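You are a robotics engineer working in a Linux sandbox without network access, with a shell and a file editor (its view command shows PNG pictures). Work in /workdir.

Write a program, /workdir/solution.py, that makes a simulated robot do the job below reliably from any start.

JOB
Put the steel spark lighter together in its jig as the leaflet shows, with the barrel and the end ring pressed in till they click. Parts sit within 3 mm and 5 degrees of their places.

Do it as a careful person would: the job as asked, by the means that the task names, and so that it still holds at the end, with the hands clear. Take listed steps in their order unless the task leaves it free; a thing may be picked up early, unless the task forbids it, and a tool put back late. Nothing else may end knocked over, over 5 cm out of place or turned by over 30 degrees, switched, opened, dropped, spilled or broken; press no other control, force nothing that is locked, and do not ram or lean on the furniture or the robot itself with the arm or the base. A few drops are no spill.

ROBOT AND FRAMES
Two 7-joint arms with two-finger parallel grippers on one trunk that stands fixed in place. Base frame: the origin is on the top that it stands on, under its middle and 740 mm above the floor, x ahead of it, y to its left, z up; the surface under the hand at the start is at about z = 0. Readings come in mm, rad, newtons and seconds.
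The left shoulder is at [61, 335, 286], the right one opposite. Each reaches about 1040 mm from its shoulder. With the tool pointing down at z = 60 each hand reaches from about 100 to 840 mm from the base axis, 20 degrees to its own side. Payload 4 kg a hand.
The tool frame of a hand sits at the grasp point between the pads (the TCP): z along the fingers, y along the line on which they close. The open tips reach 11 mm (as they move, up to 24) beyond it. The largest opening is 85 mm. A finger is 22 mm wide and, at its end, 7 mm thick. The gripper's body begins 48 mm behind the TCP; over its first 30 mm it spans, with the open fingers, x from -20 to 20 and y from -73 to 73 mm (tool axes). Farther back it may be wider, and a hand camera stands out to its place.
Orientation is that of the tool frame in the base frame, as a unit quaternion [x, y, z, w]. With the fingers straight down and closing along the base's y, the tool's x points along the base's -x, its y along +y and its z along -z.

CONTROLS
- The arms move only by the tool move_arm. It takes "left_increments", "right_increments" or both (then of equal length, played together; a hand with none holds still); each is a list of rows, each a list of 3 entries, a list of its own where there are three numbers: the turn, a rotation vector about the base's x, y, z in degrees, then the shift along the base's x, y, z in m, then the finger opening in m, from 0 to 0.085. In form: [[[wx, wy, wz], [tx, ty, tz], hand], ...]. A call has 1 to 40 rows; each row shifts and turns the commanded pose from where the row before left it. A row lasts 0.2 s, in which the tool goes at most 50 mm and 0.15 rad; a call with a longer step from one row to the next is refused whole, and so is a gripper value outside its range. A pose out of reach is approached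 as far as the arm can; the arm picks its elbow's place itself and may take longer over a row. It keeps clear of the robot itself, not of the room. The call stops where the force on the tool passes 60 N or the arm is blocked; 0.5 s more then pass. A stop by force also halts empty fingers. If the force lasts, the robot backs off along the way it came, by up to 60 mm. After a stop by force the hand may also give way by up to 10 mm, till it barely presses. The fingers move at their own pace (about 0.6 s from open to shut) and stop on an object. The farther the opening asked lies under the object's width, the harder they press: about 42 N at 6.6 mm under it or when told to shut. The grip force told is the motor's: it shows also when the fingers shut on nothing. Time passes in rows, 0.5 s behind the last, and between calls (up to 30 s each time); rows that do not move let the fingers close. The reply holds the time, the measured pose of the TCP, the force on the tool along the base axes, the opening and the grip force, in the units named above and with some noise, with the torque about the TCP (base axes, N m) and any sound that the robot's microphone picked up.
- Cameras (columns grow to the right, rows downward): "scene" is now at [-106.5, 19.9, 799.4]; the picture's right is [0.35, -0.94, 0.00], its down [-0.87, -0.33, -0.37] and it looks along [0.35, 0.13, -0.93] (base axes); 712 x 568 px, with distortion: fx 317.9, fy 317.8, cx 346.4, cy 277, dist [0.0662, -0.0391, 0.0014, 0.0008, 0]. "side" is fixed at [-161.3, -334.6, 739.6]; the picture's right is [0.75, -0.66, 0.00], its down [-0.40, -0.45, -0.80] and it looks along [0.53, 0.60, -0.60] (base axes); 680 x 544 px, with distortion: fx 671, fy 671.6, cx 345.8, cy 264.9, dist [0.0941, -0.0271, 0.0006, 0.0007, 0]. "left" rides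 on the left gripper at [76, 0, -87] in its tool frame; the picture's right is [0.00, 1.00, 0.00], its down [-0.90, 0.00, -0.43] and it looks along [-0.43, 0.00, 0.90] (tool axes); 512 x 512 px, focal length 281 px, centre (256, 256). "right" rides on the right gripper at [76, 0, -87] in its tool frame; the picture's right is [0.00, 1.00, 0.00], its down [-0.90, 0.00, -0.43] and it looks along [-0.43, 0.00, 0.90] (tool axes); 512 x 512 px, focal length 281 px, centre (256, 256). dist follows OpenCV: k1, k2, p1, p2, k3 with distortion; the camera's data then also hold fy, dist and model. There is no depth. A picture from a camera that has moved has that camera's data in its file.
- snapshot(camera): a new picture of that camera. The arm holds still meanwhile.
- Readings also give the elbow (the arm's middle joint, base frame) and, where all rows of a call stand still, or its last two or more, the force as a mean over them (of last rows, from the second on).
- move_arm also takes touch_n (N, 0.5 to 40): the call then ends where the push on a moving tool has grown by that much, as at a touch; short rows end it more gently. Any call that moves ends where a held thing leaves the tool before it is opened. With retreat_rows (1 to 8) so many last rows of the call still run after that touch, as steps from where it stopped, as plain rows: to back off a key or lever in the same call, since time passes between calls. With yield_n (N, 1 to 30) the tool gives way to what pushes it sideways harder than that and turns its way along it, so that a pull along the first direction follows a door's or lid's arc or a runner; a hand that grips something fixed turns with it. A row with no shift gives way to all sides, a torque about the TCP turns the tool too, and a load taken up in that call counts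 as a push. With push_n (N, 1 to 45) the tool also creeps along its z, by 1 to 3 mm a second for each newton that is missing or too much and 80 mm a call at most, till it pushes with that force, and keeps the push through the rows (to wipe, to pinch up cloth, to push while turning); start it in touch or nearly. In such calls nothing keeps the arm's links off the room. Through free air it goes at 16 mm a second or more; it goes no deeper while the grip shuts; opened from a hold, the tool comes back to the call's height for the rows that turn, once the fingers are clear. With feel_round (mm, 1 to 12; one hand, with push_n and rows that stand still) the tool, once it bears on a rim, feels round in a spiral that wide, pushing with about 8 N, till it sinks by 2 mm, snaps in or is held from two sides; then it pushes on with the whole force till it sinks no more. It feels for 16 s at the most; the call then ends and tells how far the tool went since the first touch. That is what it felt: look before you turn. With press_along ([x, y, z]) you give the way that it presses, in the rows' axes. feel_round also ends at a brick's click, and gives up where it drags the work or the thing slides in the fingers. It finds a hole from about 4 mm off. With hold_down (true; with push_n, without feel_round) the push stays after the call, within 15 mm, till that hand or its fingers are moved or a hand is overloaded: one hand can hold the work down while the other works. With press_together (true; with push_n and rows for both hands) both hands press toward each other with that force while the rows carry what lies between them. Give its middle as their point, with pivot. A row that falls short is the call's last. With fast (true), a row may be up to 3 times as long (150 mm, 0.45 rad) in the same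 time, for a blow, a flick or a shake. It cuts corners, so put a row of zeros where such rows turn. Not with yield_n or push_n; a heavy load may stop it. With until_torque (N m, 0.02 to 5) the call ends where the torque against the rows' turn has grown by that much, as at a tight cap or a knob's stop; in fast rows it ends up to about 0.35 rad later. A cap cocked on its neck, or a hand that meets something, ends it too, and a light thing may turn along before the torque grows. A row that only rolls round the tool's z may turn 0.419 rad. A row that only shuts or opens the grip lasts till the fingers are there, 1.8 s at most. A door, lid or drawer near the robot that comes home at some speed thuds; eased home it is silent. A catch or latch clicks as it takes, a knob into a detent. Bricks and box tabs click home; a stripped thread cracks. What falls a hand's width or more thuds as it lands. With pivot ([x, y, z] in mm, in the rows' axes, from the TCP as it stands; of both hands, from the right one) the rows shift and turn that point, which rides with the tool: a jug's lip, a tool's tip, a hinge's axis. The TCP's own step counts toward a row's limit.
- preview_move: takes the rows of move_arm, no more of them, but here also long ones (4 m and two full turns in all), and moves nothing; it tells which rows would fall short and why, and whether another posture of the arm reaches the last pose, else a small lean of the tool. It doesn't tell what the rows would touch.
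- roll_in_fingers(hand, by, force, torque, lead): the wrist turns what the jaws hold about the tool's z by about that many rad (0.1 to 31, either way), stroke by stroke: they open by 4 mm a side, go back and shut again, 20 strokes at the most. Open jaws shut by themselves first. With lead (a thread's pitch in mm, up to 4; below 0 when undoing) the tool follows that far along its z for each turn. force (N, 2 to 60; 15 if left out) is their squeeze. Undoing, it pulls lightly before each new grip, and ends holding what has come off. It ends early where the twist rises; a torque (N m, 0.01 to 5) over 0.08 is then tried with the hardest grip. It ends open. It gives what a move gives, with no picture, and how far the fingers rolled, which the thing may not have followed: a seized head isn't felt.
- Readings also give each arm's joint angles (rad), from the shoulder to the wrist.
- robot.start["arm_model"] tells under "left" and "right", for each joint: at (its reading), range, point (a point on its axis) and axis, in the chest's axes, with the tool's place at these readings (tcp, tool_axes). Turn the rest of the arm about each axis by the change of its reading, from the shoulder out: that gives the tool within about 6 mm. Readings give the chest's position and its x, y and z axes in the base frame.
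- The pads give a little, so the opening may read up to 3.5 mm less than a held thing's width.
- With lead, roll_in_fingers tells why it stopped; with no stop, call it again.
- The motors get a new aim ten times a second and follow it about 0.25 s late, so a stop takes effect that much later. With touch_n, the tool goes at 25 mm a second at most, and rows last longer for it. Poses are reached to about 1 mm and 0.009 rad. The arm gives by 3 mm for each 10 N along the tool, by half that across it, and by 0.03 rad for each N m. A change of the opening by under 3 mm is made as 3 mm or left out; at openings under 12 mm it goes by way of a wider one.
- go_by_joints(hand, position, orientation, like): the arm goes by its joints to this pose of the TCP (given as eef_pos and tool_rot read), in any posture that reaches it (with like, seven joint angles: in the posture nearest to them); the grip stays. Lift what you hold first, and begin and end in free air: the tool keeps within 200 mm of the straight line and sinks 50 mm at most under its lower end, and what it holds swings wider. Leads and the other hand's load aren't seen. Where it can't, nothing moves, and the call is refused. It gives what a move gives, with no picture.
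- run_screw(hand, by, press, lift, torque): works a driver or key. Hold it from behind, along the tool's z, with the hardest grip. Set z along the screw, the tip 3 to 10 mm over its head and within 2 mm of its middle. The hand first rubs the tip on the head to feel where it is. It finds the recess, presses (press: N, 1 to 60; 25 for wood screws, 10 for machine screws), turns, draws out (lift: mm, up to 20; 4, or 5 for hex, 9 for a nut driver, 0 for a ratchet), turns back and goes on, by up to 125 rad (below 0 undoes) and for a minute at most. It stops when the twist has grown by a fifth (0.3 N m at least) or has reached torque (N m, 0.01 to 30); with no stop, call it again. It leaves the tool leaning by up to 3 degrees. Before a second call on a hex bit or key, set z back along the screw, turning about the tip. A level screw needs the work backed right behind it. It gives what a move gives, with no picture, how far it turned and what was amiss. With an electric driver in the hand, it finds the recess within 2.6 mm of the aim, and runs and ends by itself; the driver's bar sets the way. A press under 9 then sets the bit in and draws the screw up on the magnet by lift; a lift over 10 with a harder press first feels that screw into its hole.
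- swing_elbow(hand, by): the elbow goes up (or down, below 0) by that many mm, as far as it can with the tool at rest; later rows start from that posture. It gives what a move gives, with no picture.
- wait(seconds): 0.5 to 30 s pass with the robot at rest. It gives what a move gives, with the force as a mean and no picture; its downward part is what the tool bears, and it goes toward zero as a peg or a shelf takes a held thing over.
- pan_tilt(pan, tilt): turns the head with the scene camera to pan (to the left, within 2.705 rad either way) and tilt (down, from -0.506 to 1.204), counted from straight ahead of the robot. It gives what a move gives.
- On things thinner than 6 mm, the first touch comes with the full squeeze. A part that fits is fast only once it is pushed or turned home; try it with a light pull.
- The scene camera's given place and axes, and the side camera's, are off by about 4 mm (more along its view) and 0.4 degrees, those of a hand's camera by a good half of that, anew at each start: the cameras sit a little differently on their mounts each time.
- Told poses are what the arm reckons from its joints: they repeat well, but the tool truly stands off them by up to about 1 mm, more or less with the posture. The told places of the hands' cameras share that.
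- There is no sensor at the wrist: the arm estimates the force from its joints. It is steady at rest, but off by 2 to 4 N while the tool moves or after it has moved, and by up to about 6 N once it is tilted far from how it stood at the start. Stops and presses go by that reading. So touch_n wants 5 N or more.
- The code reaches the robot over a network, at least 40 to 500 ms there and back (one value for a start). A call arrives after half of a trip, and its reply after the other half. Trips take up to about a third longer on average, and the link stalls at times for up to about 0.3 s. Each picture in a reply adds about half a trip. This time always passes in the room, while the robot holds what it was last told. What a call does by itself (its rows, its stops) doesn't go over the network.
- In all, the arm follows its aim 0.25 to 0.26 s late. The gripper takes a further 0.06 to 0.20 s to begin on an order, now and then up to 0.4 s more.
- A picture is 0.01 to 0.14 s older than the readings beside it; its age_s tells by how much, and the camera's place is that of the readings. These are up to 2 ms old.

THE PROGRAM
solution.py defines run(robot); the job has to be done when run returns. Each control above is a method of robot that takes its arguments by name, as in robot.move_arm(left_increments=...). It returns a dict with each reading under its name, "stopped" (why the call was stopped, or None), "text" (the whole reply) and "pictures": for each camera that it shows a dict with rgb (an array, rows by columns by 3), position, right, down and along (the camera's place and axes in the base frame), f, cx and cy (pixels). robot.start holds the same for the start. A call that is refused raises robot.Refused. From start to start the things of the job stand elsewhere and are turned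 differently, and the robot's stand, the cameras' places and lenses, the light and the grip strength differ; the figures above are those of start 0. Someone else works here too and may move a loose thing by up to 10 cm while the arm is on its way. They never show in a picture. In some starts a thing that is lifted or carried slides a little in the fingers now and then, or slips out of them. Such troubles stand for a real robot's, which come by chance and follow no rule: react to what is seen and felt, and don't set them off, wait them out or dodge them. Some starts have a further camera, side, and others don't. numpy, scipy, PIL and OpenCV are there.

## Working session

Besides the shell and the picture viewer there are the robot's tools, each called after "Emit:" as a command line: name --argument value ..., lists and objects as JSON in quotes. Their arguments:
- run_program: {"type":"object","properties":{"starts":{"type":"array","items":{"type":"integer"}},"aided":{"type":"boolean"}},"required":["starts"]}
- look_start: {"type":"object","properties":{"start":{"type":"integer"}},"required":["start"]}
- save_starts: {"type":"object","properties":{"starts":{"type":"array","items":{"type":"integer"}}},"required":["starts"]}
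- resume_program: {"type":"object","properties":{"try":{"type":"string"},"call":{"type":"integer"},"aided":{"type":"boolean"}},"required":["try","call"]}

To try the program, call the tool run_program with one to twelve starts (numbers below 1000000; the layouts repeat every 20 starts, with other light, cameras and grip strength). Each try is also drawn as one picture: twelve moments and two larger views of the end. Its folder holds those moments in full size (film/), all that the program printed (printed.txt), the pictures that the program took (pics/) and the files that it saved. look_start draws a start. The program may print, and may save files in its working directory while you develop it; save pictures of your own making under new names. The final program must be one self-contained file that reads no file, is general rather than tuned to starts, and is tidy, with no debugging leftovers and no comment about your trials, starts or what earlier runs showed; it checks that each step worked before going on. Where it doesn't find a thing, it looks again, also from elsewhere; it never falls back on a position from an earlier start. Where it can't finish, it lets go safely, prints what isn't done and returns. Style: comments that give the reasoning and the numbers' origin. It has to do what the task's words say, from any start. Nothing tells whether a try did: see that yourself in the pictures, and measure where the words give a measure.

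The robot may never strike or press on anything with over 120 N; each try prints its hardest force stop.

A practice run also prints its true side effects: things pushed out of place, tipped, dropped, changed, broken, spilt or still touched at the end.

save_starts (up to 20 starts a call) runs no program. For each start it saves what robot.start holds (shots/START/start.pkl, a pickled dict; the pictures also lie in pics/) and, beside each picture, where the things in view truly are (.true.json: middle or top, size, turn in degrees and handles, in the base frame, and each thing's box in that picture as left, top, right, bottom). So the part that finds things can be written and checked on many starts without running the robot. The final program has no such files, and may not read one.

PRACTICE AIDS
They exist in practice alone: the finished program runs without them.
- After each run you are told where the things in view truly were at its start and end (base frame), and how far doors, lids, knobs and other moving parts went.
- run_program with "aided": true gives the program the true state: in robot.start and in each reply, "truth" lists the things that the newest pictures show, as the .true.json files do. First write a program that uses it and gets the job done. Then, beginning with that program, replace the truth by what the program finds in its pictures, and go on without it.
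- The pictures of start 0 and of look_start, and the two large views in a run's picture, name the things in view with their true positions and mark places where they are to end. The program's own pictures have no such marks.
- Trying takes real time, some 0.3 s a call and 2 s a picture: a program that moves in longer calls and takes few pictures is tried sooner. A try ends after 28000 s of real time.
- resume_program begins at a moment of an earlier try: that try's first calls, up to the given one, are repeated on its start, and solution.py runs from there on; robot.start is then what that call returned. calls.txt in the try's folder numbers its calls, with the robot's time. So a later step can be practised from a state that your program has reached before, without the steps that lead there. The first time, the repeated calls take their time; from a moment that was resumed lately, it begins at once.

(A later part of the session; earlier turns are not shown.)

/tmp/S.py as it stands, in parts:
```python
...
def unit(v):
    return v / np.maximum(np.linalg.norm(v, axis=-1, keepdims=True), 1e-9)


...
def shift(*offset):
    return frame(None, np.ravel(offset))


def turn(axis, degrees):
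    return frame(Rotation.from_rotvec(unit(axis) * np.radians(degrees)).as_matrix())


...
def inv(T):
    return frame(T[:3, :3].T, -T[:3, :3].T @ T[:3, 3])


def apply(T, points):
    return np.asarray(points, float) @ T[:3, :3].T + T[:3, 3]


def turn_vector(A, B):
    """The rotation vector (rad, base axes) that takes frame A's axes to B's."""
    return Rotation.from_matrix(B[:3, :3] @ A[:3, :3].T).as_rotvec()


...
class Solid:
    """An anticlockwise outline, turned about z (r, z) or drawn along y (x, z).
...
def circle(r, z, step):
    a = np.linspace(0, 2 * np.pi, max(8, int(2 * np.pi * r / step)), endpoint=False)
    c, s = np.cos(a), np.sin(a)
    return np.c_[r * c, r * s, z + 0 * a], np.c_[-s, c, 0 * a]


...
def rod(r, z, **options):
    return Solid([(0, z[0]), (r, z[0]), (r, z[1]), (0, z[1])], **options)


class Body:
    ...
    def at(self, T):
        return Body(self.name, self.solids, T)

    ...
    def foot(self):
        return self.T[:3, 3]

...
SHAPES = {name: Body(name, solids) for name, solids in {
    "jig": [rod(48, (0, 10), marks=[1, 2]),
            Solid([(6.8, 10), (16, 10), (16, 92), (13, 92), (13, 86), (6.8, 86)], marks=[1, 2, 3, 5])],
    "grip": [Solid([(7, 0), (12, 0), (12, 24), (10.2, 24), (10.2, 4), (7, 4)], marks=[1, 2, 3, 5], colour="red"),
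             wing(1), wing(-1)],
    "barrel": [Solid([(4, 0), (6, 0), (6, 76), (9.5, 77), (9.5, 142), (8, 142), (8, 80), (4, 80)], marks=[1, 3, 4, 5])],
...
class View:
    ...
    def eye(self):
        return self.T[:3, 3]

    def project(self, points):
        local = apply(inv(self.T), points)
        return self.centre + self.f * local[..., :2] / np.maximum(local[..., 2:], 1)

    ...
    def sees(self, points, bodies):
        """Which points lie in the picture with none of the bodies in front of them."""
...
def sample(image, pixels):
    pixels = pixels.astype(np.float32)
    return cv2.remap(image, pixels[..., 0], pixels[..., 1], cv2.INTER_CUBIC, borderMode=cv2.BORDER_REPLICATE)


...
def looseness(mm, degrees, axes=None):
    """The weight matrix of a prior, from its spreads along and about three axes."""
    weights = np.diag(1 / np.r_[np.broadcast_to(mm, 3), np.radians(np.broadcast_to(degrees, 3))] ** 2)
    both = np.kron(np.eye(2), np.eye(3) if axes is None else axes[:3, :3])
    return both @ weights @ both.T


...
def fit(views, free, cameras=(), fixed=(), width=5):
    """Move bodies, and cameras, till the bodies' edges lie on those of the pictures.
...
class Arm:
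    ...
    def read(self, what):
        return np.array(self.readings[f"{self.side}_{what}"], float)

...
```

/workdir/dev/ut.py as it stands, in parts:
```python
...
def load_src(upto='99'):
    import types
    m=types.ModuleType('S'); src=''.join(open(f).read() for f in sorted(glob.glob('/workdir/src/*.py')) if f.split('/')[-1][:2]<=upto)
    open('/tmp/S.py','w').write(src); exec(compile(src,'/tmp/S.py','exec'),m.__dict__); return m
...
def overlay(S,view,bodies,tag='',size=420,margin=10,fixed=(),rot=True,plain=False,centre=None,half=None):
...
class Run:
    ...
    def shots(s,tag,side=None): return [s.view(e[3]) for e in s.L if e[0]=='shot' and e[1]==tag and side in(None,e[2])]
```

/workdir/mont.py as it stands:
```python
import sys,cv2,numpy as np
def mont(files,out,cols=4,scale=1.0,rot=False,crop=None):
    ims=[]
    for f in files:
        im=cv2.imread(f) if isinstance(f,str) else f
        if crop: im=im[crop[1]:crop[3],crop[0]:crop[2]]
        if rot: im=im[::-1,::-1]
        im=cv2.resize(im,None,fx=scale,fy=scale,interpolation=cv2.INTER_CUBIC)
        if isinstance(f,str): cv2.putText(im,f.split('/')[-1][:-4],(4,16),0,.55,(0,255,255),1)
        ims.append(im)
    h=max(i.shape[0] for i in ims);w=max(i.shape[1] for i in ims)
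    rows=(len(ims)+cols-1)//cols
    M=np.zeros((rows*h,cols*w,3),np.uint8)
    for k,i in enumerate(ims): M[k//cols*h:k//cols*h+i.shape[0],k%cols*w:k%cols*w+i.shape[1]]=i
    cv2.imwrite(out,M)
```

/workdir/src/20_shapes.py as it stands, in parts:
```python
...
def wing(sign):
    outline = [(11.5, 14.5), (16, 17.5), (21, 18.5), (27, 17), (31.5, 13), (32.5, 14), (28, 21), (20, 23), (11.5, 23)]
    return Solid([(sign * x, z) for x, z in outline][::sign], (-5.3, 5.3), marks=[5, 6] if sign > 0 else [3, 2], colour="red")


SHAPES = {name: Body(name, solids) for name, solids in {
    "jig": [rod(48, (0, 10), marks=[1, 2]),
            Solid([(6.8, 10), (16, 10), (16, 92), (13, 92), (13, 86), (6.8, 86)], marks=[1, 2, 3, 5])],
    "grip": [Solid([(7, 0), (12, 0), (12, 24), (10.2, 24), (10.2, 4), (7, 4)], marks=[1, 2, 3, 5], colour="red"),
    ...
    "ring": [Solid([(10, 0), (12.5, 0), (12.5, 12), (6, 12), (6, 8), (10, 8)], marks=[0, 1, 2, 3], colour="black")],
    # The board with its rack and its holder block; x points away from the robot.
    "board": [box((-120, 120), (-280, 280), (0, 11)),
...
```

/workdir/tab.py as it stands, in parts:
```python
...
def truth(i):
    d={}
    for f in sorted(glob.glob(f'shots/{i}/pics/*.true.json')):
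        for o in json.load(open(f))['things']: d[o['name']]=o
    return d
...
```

View /workdir/a.png

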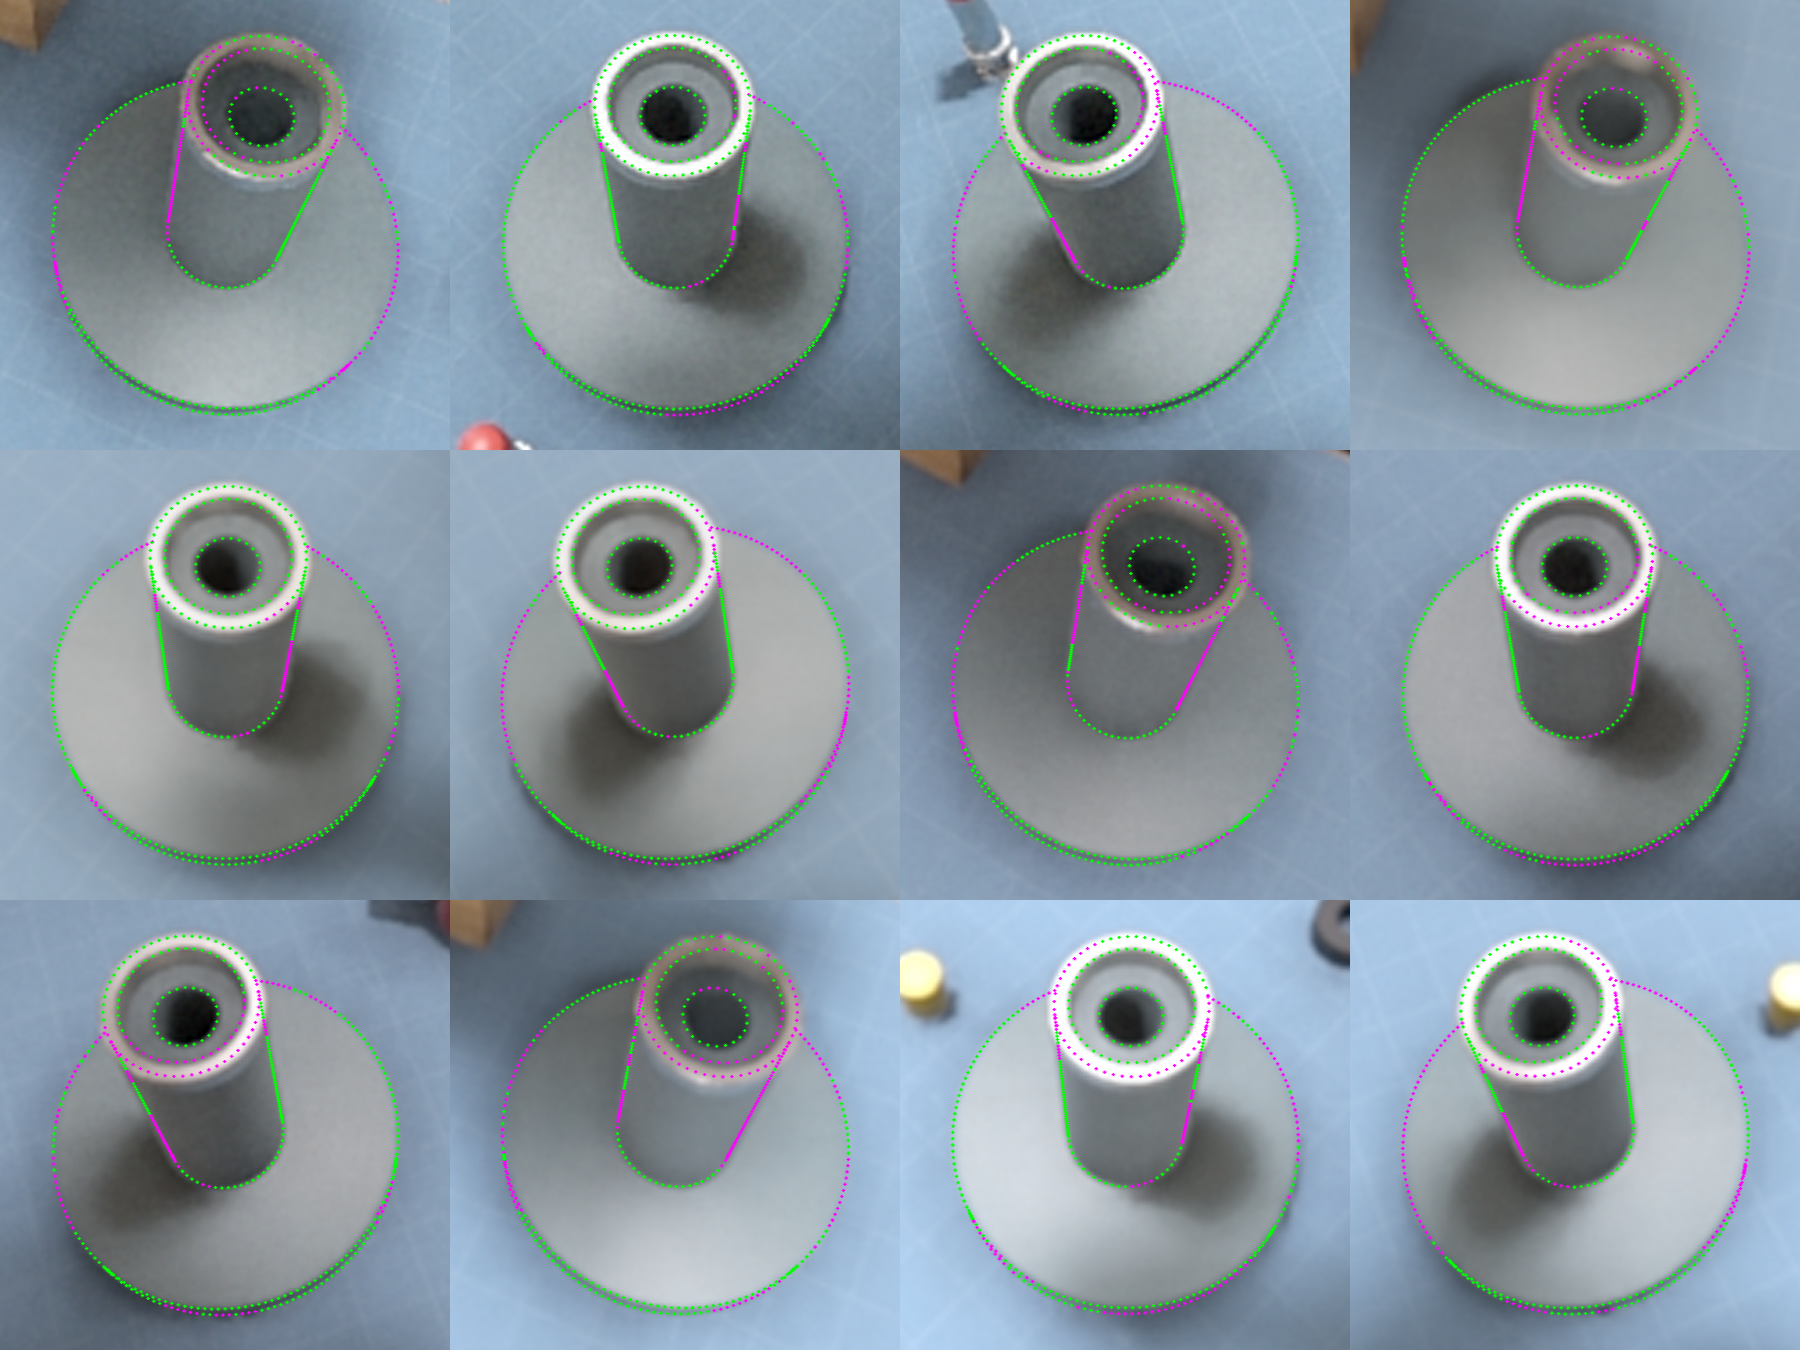

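```bash
cd /workdir && cat >> dev/ut.py <<'EOF'
def tomo(S,pairs,rs,zs,vis=True):
    """mean oriented edge strength on circles (r,z) of bodies; pairs=(view,body)"""
    a=np.linspace(0,2*np.pi,48,endpoint=False); Z,Rr,A=np.meshgrid(zs,rs,a,indexing='ij')
    P=np.stack([Rr*np.cos(A),Rr*np.sin(A),Z],-1).reshape(-1,3); Tn=np.stack([-np.sin(A),np.cos(A),0*A],-1).reshape(-1,3)
    acc=0
    for v,b in pairs:
        p=v.project(S.apply(b.T,P)); t=S.unit(v.project(S.apply(b.T,P+.1*Tn))-p)
        g=p.reshape(len(zs),-1,2); gx,gy=(S.sample(s,g).reshape(-1,3) for s in v.slopes); lev=S.sample(v.level,g).reshape(-1)
        ac=np.linalg.norm(-gx*t[:,1:]+gy*t[:,:1],axis=1)/lev; al=np.linalg.norm(gx*t[:,:1]+gy*t[:,1:],axis=1)/lev
        acc=acc+np.sqrt(np.maximum(ac-al,0)).reshape(len(zs),len(rs),-1).mean(2)
    return acc/len(pairs)
def tomoimg(S,pairs,name,rr,zr,step=.2,px=24):
    rs=np.arange(*rr,step); zs=np.arange(*zr,step); m=tomo(S,pairs,rs,zs)
    from scipy.ndimage import maximum_filter
    pk=np.argwhere((m==maximum_filter(m,7))&(m>m.min()+.3*(m.max()-m.min())))
    print(name,'peaks',[(round(float(rs[j]),1),round(float(zs[i]),1),round(float(m[i,j]),2)) for i,j in sorted(pk,key=lambda q:-m[q[0],q[1]])[:9]])
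    im=cv2.applyColorMap((255*(m-m.min())/(m.max()-m.min())).astype(np.uint8)[::-1],cv2.COLORMAP_INFERNO); im=cv2.resize(im,None,fx=px*step,fy=px*step,interpolation=cv2.INTER_CUBIC)
    for so in S.SHAPES[name].solids:
        if not so.y: cv2.polylines(im,[np.round(np.c_[(so.outline[:,0]-rs[0]+step/2)*px,(zs[-1]+step/2-so.outline[:,1])*px]).astype(np.int32)],True,(0,255,0),1)
    cv2.putText(im,name,(3,13),0,.45,(255,255,255),1); return im
def calibrated(S,R,side):
    J=np.array(R.truth['jig']['centre'])*[1,1,0]+[0,0,11]
    V=R.shots('calib',side)+R.shots('survey',side); jig=S.SHAPES['jig'].at(S.shift(J+[2,-2,0]))
    s=S.fit(V,[(jig,S.looseness((5,5,.1),.05))],[(V,S.looseness((2,2,3),.3))],width=8)
    return S.inv(V[0].told)@V[0].T,jig,V,s[0],J
DATA=sorted(glob.glob('runs/009*')+glob.glob('runs/010*'))
EOF
cat > t2.py <<'EOF'
from dev.ut import *
S=load_src()
pairs=[];M=[]
for d in DATA:
    R=Run(S,d)
    for side in('left','right'):
        m,jig,V,s,J=calibrated(S,R,side); M.append(np.r_[s,jig.foot-J,m[:3,3],np.degrees(S.turn_vector(np.eye(4),m))]); pairs+=[(v,jig) for v in V[:3]]
M=np.array(M);print(M[0::2].mean(0),M[1::2].mean(0),M.std(0),sep='\n')
mont([tomoimg(S,pairs,'jig',(4,20),(78,97)),tomoimg(S,pairs,'jig',(12,20),(4,20)),tomoimg(S,pairs,'jig',(42,52),(-4,16))],'a.png',3)
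EOF
python3 t2.py
```

```text
[ 0.54 -0.32  0.07 -0.    0.45  2.02  1.21  0.34 -0.06  0.17]
[ 0.56 -0.17  0.18  0.   -1.02  0.46  2.83  0.26  0.07 -0.2 ]
[0.03 0.69 0.8  0.   1.47 1.89 3.17 0.12 0.16 0.25]
jig peaks [(7.0, 85.8, 0.66), (13.6, 91.6, 0.59), (17.0, 91.2, 0.5), (15.6, 87.2, 0.48), (14.8, 95.2, 0.44), (12.0, 86.8, 0.42), (13.8, 83.0, 0.41), (11.6, 96.4, 0.39), (9.0, 80.4, 0.38)]
jig peaks [(17.0, 12.6, 0.32)]
jig peaks [(47.6, 9.8, 0.32), (50.6, 15.8, 0.18)]
```

View /workdir/a.png

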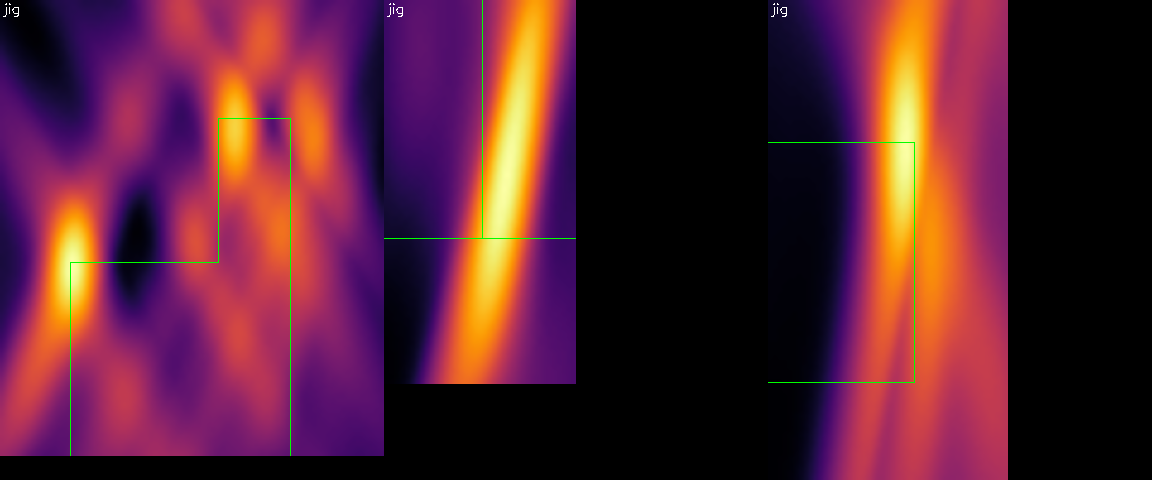

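```bash
cd /workdir && python3 - <<'EOF'
s=open('src/20_shapes.py').read()
s=s.replace('''[rod(48, (0, 10), marks=[1, 2]),
            Solid([(6.8, 10), (16, 10), (16, 92), (13, 92), (13, 86), (6.8, 86)], marks=[1, 2, 3, 5])]''','''[rod(47.8, (0, 11.7), marks=[1, 2]),
            Solid([(7, 11.7), (17, 11.7), (17, 91.8), (13.5, 91.8), (13.5, 86), (7, 86)], marks=[1, 2, 3, 5])]''')
open('src/20_shapes.py','w').write(s)
EOF
python3 t2.py
cat > t3.py <<'EOF'
from dev.ut import *
S=load_src()
import collections
pairs=collections.defaultdict(list); err=collections.defaultdict(list)
for d in DATA:
    R=Run(S,d)
    for side in('left','right'):
        m,jig,_,s,J=calibrated(S,R,side)
        board=S.SHAPES['board'].at(S.shift(J-[10,0,11]))
        for n in ('grip','crystal','slug','plunger','ring','barrel','electrode'):
            V=R.shots(n,side); o=R.truth[n]
            if not V or o['tilt']>2: continue
            for v in V: v.T=v.told@m
            b=S.SHAPES[n].at(S.shift(*o['centre'][:2],o['foot_top_z'][0])@S.turn(S.Z,o['yaw'])); f0=b.foot.copy()
            s=S.fit(V,[(b,S.looseness((2,2,.7),(1,1,2) if n in('barrel','electrode') else (.1,.1,2)))],fixed=[board,jig],width=5)[0]
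            if s<.3: print('low',d,n,s,b.foot-f0); continue
            err[n].append(np.r_[s,b.foot-f0,b.tilt]); pairs[n]+=[(v,b) for v in V]
for n in err: print(n,len(err[n]),np.mean(err[n],0),np.std(err[n],0),np.min(err[n],0)[0].round(2))
mont([tomoimg(S,pairs[n],n,r,z,px=20) for n,r,z in [('grip',(3,15),(-3,28)),('crystal',(1,11),(-3,22)),('slug',(1,11),(-3,22)),('plunger',(1,11),(36,58)),('plunger',(1,11),(-3,24)),('ring',(2,15),(-3,16)),('barrel',(4,13),(128,147)),('electrode',(1,11),(72,91))]],'a.png',8)
EOF
python3 t3.py
```

```text
[ 0.68 -0.07  0.19 -0.    0.01  0.54 -0.61 -0.08  0.05 -0.16]
[ 0.69  0.14  0.04  0.    0.   -0.45  1.61 -0.03 -0.12  0.06]
[0.04 0.67 0.75 0.   1.35 1.86 3.2  0.11 0.17 0.21]
jig peaks [(7.0, 86.2, 0.67), (13.8, 92.0, 0.62), (17.2, 91.6, 0.51), (15.8, 87.6, 0.48), (15.0, 95.6, 0.45), (12.2, 87.2, 0.43), (14.0, 83.2, 0.41), (11.6, 96.8, 0.39), (9.2, 80.8, 0.38)]
jig peaks [(17.0, 13.4, 0.33)]
jig peaks [(47.8, 11.0, 0.33), (50.6, 15.8, 0.18)]
crystal 12 [ 0.65 -0.21 -0.15 -0.45  0.02] [0.08 0.58 0.53 0.39 0.01] 0.51
ring 8 [ 0.66 -0.25  0.25 -0.25  0.02] [0.12 0.35 0.86 0.37 0.01] 0.36
barrel 12 [ 0.64  0.07  0.06 -0.21  0.21] [0.07 0.66 0.58 0.58 0.1 ] 0.54
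electrode 12 [ 0.6  -0.05  0.21 -0.54  0.51] [0.08 0.65 0.66 0.34 0.31] 0.48
slug 10 [ 0.64  0.15  0.06 -0.47  0.01] [0.07 0.56 0.82 0.51 0.01] 0.51
plunger 9 [ 0.6   0.29  0.13 -0.17  0.03] [0.04 0.36 0.77 0.26 0.02] 0.51
grip 9 [ 0.54 -0.39  0.01 -0.3   0.05] [0.04 0.74 1.01 0.58 0.02] 0.48
grip peaks [(10.2, 24.2, 0.66), (4.8, 13.6, 0.3), (11.8, 1.2, 0.27), (3.6, 11.6, 0.27), (5.8, 11.8, 0.27)]
crystal peaks [(7.0, 17.6, 0.54), (4.4, 18.4, 0.36), (6.6, 0.2, 0.29), (5.4, -2.6, 0.29), (10.8, 10.8, 0.22), (1.8, 8.0, 0.21), (1.0, 6.8, 0.21)]
slug peaks [(6.8, 13.6, 0.46), (6.6, 0.4, 0.38), (9.8, 7.6, 0.27), (1.0, 2.8, 0.2)]
plunger peaks [(4.4, 51.8, 0.48), (5.6, 44.6, 0.38), (3.6, 40.6, 0.3), (2.8, 49.2, 0.3), (5.6, 37.4, 0.18), (1.0, 36.6, 0.17)]
plunger peaks [(7.0, 14.4, 0.32), (5.2, 15.0, 0.26), (7.0, 1.2, 0.24), (1.2, 2.8, 0.23), (1.8, -3.0, 0.23), (5.0, -3.0, 0.21), (3.0, -0.6, 0.2), (7.8, 9.6, 0.2), (7.8, 7.0, 0.19)]
ring peaks [(5.8, 11.8, 0.65), (12.2, 11.8, 0.49), (12.4, 1.0, 0.4), (9.6, 5.8, 0.34), (14.8, 6.6, 0.32), (8.4, 3.8, 0.28), (5.6, -1.2, 0.23), (7.4, 1.6, 0.22)]
barrel peaks [(8.0, 142.2, 0.76)]
electrode peaks [(2.8, 86.6, 0.5), (7.0, 86.0, 0.49), (4.8, 89.8, 0.31), (5.4, 82.8, 0.25), (9.6, 81.6, 0.23), (6.4, 73.8, 0.22), (8.0, 78.4, 0.22)]
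```

View /workdir/a.png

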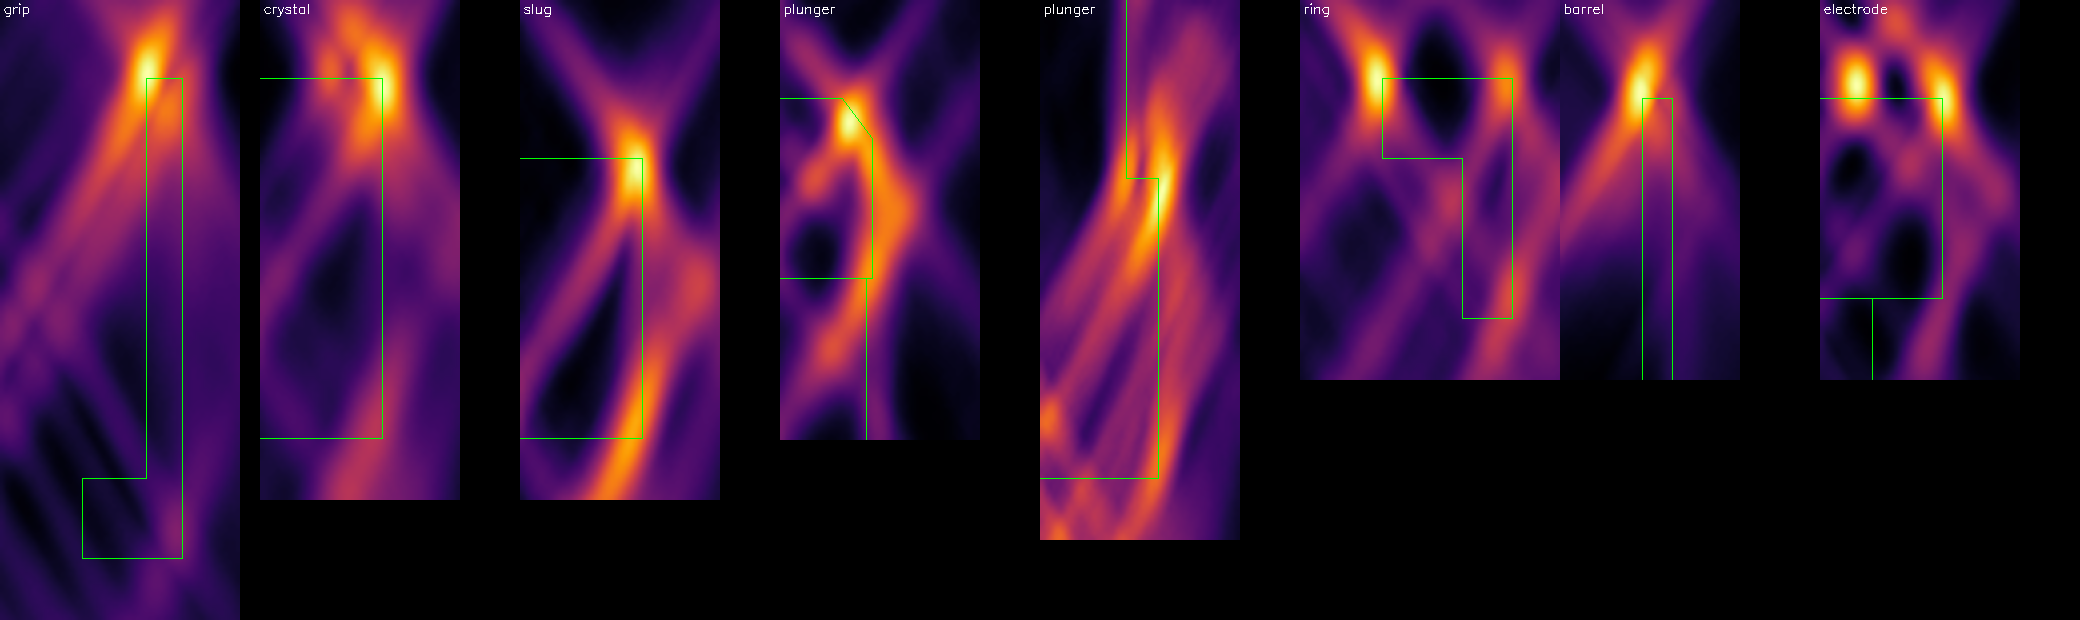

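```bash
cd /workdir && python3 - <<'EOF'
s=open('src/20_shapes.py').read()
a=s.index('    "jig"'); b=s.index('    # The board')
s=s[:a]+'''    "jig": [rod(47.8, (0, 11.6), marks=[1, 2]),
            Solid([(7, 11.6), (17, 11.6), (17.1, 91.7), (13.7, 91.9), (13.5, 86), (7, 86)], marks=[1, 2, 3, 5])],
    "grip": [Solid([(7, 0), (11.9, 0.3), (11.9, 23.7), (10.2, 24), (10.2, 4), (7, 4)], marks=[0, 1, 2, 3, 5], colour="red"),
             wing(1), wing(-1)],
    "barrel": [Solid([(4, 0), (6, 0), (6, 76), (9.5, 77), (9.5, 141.8), (8, 142), (8, 80), (4, 80)], marks=[1, 3, 4, 5])],
    "electrode": [Solid([(0, 0), (0.7, 0), (0.7, 5), (3.5, 9), (3.5, 76), (0, 76)], marks=[], colour="white"),
                  Solid([(0, 76), (7, 76.2), (7, 85.8), (2.8, 86), (0, 86)], marks=[1, 2, 3], colour="white")],
    "crystal": [Solid([(0, 0), (4.4, 0), (6.9, 0.3), (6.9, 17.7), (4.4, 18), (0, 18)], marks=[1, 2, 3, 4], colour="yellow")],
    "slug": [Solid([(0, 0), (6.85, 0.3), (6.85, 13.7), (0, 14)], colour="black")],
    "plunger": [Solid([(0, 0), (6.9, 0.5), (6.9, 14.6), (5.2, 15), (5.2, 44.5), (0, 44.5)], marks=[1, 2]),
                Solid([(0, 44.5), (5.5, 44.5), (5.5, 49.7), (4.4, 51.9), (0, 53)], marks=[1, 3], colour="red")],
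    "ring": [Solid([(10, 0), (12.35, 0.3), (12.35, 11.7), (5.8, 12), (5.8, 8), (10, 8)], marks=[0, 1, 2, 3], colour="black")],
'''+s[b:]
open('src/20_shapes.py','w').write(s)
from dev.ut import *
S=load_src(); ims=[]
for d,n in [('start1','grip'),('start23','grip'),('start10','plunger'),('start27','plunger'),('start10','ring'),('start32','ring'),('start33','ring'),('start35','ring'),('start33','slug'),('start22','ring'),('start28','ring'),('start1','ring')]:
    R=Run(S,d); o=R.truth[n]
    for v in R.shots(n):
        ims.append(overlay(S,v,[S.SHAPES[n]],d+n,size=330,plain=True,rot=False,centre=v.project(np.array(o['centre'])),half=60 if n in('grip','plunger') else 32))
mont(ims,'a.png',6)
EOF
```

```text
(no output)
```

View /workdir/a.png

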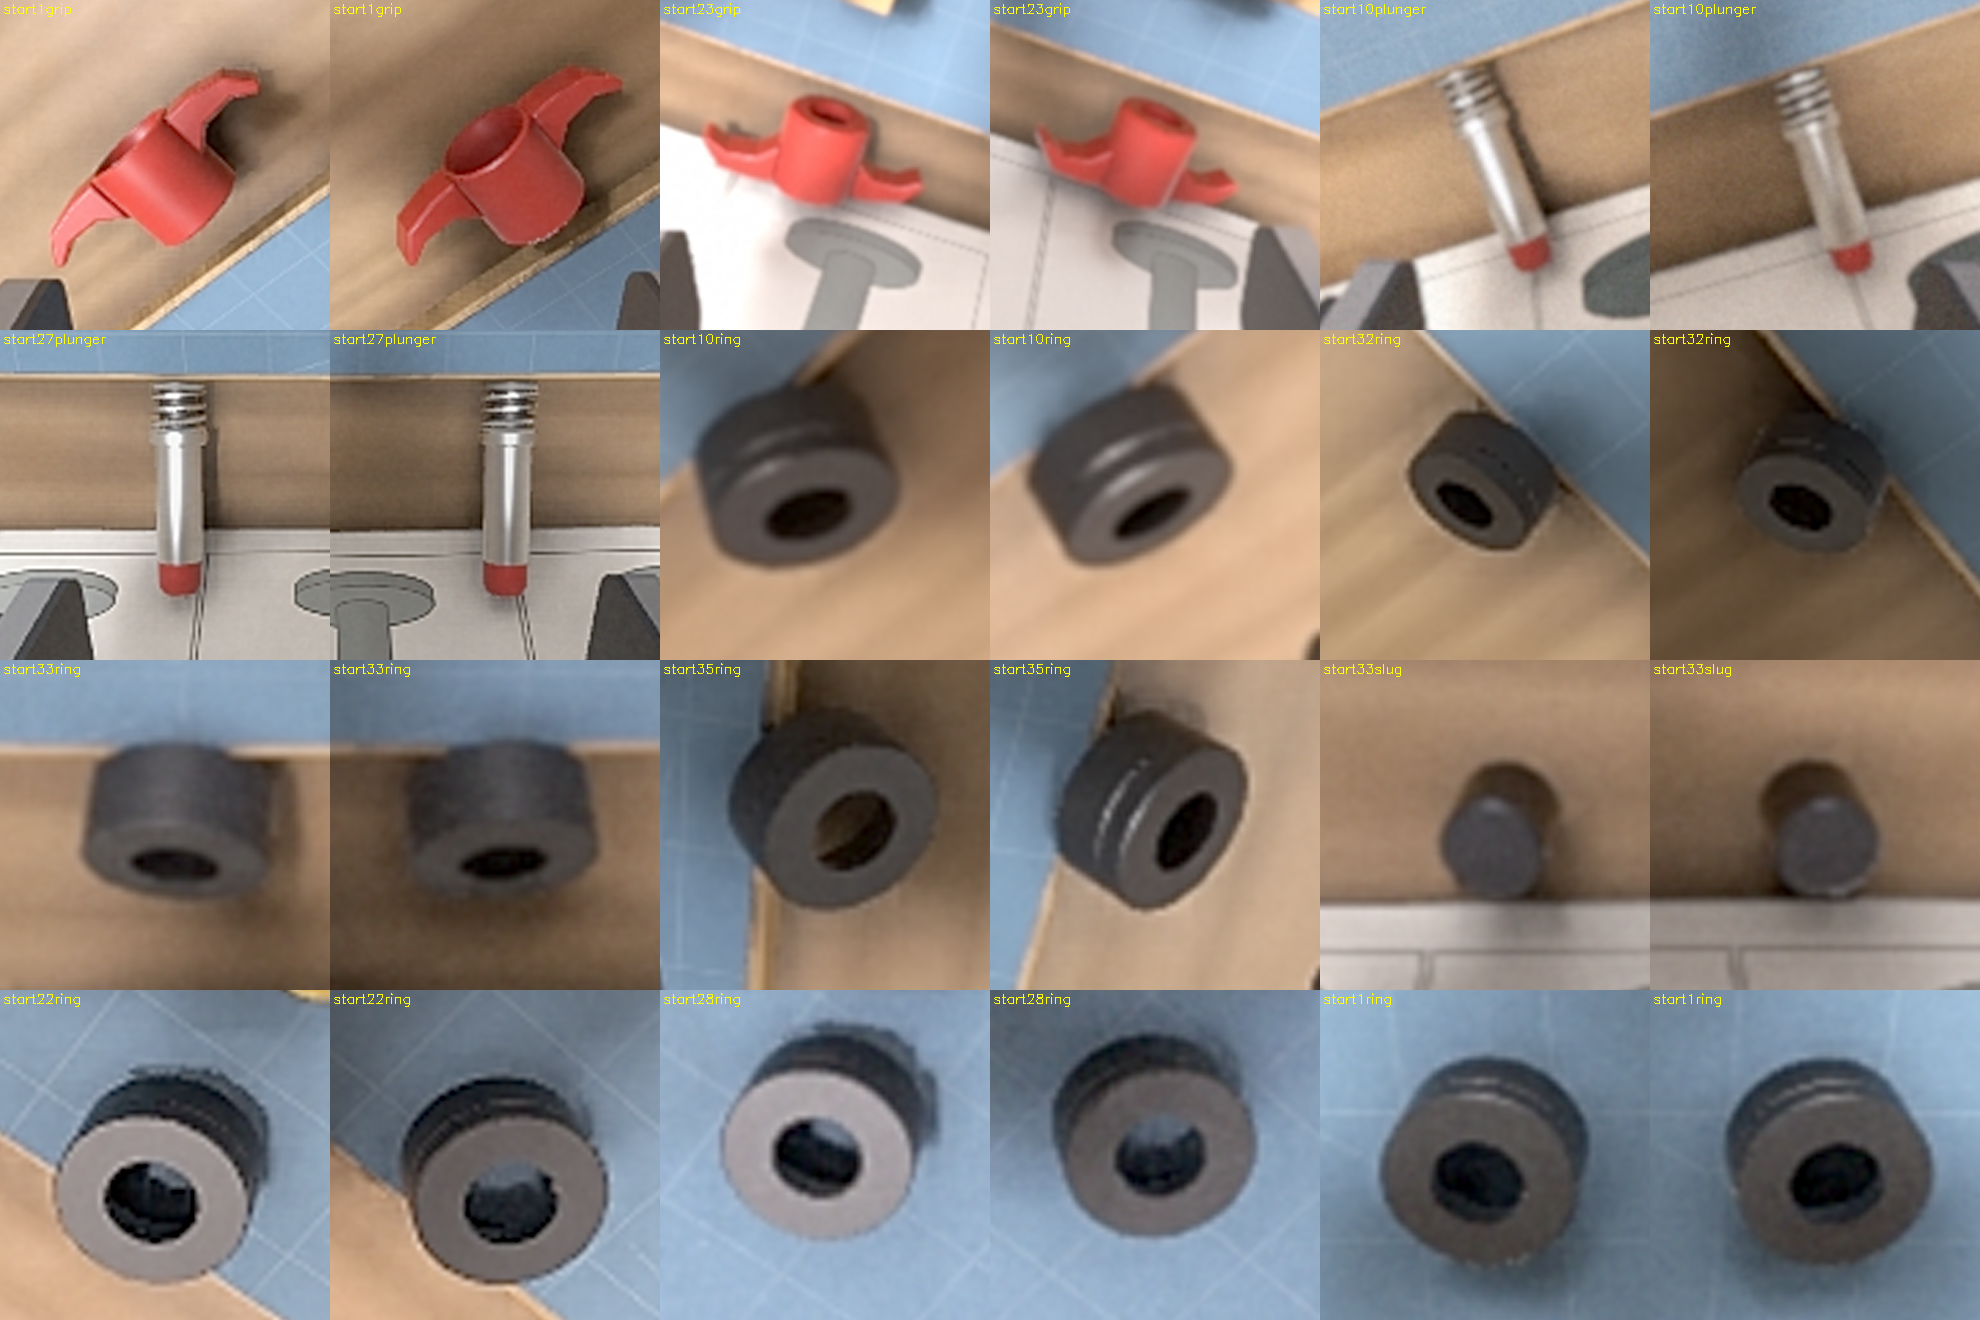

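```bash
cd /workdir && cat > t4.py <<'EOF'
from dev.ut import *
S=load_src()
import matplotlib
EOF
python3 t4.py 2>&1 | tail -1
cat > t4.py <<'EOF'
from dev.ut import *
S=load_src()
im=np.full((900,1500,3),30,np.uint8)
def chroma(c): 
    c=np.log(c+6); return np.stack([c[...,0]-c[...,2],c[...,1]-(c[...,0]+c[...,2])/2],-1)
def put(c,col,r=1):
    for u,v in c.reshape(-1,2): cv2.circle(im,(int(400+u*450),int(330-v*600)),r,col,-1)
for u in np.arange(-.5,2.5,.25): cv2.line(im,(int(400+u*450),0),(int(400+u*450),900),(70,70,70)); cv2.putText(im,'%.2f'%u,(int(400+u*450),890),0,.45,(255,255,255))
for v in np.arange(-.9,.6,.1): cv2.line(im,(0,int(330-v*600)),(1500,int(330-v*600)),(70,70,70)); cv2.putText(im,'%.1f'%v,(0,int(330-v*600)),0,.45,(255,255,255))
rng=np.random.default_rng(0)
for d in DATA:
    R=Run(S,d)
    for side in('left','right'):
        m,jig,V,s,J=calibrated(S,R,side); v=V[3]
        def at(v,P): return S.sample(cv2.GaussianBlur(v.rgb,(0,0),.8),v.project(np.array(P,float))[None])[0]
        sg=1 if side=='left' else -1
        B=at(v,J+np.c_[rng.uniform(-120,100,150),sg*rng.uniform(60,270,150),np.zeros(150)]); b=np.median(B,0)
        W=at(v,J+np.c_[rng.uniform(-190,140,100),sg*rng.uniform(310,430,100),np.zeros(100)-11])
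        Lf=at(v,np.array(R.truth['leaflet']['centre'])*[1,1,0]+np.c_[np.full(50,-96.5+2.5),sg*rng.uniform(0,190,50),np.full(50,7)])
        print(d[-7:],side[0],b.round(),chroma(b),chroma(np.median(W,0))-chroma(b),chroma(np.median(Lf,0))-chroma(b),np.median(Lf,0).round())
        off=chroma(b)-[-.48,.02]
        put(chroma(B)-off,(255,150,50));put(chroma(W)-off,(50,120,200));put(chroma(Lf)-off,(255,255,255))
        for n,col in dict(grip=(0,0,255),crystal=(0,255,255),slug=(0,255,0),ring=(255,0,255),plunger=(150,150,255),electrode=(255,255,0)).items():
            o=R.truth[n]
            if (d[-2:],n) in(('23','ring'),('32','grip')) or (o['tilt']>2 and n in('plunger',)): continue
            P=np.array([*o['centre'][:2],{'plunger':o['foot_top_z'][1]-4,'electrode':94}.get(n,o['centre'][2])])+({'ring':[[9,0,5],[0,9,5],[-9,0,5],[0,-9,5]],'grip':[[-10,0,0],[0,10,0],[0,-10,0]],'plunger':[[0,0,0.]]}.get(n,[[0,0,0],[0,0,-3],[0,3,0],[0,-3,0]]))
            for w in [v]+R.shots(n,side):
                w.T=w.told@m
                if w.sees(P,[jig]).all(): put(chroma(at(w,P))-off,col,2 if w is not v else 3)
cv2.imwrite('a.png',im)
EOF
python3 t4.py
```

```text
ModuleNotFoundError: No module named 'matplotlib'
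_start1 l [129. 165. 197.] [-0.41  0.03] [ 0.97 -0.  ] [ 0.46 -0.02] [243. 239. 230.]
_start1 r [117. 150. 182.] [-0.43  0.03] [ 0.98 -0.02] [ 0.53 -0.04] [180. 169. 161.]
start10 l [113. 135. 155.] [-0.3   0.02] [0.96 0.01] [ 0.4  -0.02] [232. 221. 210.]
start10 r [120. 147. 173.] [-0.35  0.02] [0.94 0.  ] [ 0.53 -0.03] [177. 161. 148.]
start22 l [104. 126. 153.] [-0.36 -0.  ] [1.03 0.  ] [ 0.49 -0.02] [246. 225. 216.]
start22 r [ 98. 119. 141.] [-0.35  0.02] [ 0.98 -0.01] [ 0.57 -0.03] [157. 138. 125.]
start23 l [146. 184. 224.] [-0.42  0.02] [ 0.98 -0.  ] [ 0.52 -0.04] [217. 201. 194.]
start23 r [128. 173. 216.] [-0.51  0.04] [ 0.98 -0.02] [ 0.52 -0.03] [187. 188. 185.]
start26 l [112. 142. 168.] [-0.39  0.03] [ 0.98 -0.01] [ 0.47 -0.04] [235. 225. 217.]
start26 r [128. 156. 185.] [-0.35  0.02] [ 0.98 -0.01] [ 0.53 -0.03] [197. 177. 164.]
start27 l [115. 146. 173.] [-0.39  0.03] [ 0.95 -0.01] [ 0.41 -0.02] [222. 220. 216.]
start27 r [129. 164. 200.] [-0.42  0.02] [ 0.91 -0.01] [ 0.56 -0.02] [185. 170. 159.]
start28 l [106. 140. 178.] [-0.5   0.02] [ 0.98 -0.02] [ 0.83 -0.02] [147. 123. 103.]
start28 r [120. 150. 182.] [-0.4   0.01] [ 0.97 -0.01] [ 0.55 -0.03] [198. 180. 170.]
start32 l [101. 131. 156.] [-0.41  0.04] [ 0.99 -0.01] [ 0.51 -0.04] [211. 202. 191.]
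start32 r [128. 165. 195.] [-0.41  0.04] [ 0.98 -0.03] [ 0.52 -0.04] [234. 221. 208.]
start33 l [131. 161. 192.] [-0.37  0.01] [ 0.95 -0.  ] [ 0.43 -0.01] [253. 246. 238.]
start33 r [142. 180. 221.] [-0.43  0.01] [0.95 0.  ] [ 0.5  -0.03] [220. 209. 204.]
start35 l [105. 135. 162.] [-0.42  0.03] [ 1.02 -0.02] [ 0.49 -0.04] [211. 202. 195.]
start35 r [ 97. 127. 158.] [-0.47  0.03] [ 0.97 -0.01] [ 0.54 -0.03] [158. 151. 146.]
start36 l [108. 134. 158.] [-0.37  0.02] [ 0.98 -0.01] [ 0.86 -0.04] [101.  76.  60.]
start36 r [115. 145. 173.] [-0.39  0.02] [ 0.99 -0.01] [ 0.54 -0.02] [198. 183. 170.]
start38 l [120. 155. 179.] [-0.38  0.05] [ 0.98 -0.  ] [ 0.48 -0.03] [245. 239. 222.]
start38 r [105. 135. 159.] [-0.4   0.04] [ 0.99 -0.01] [ 0.52 -0.04] [161. 151. 141.]
```

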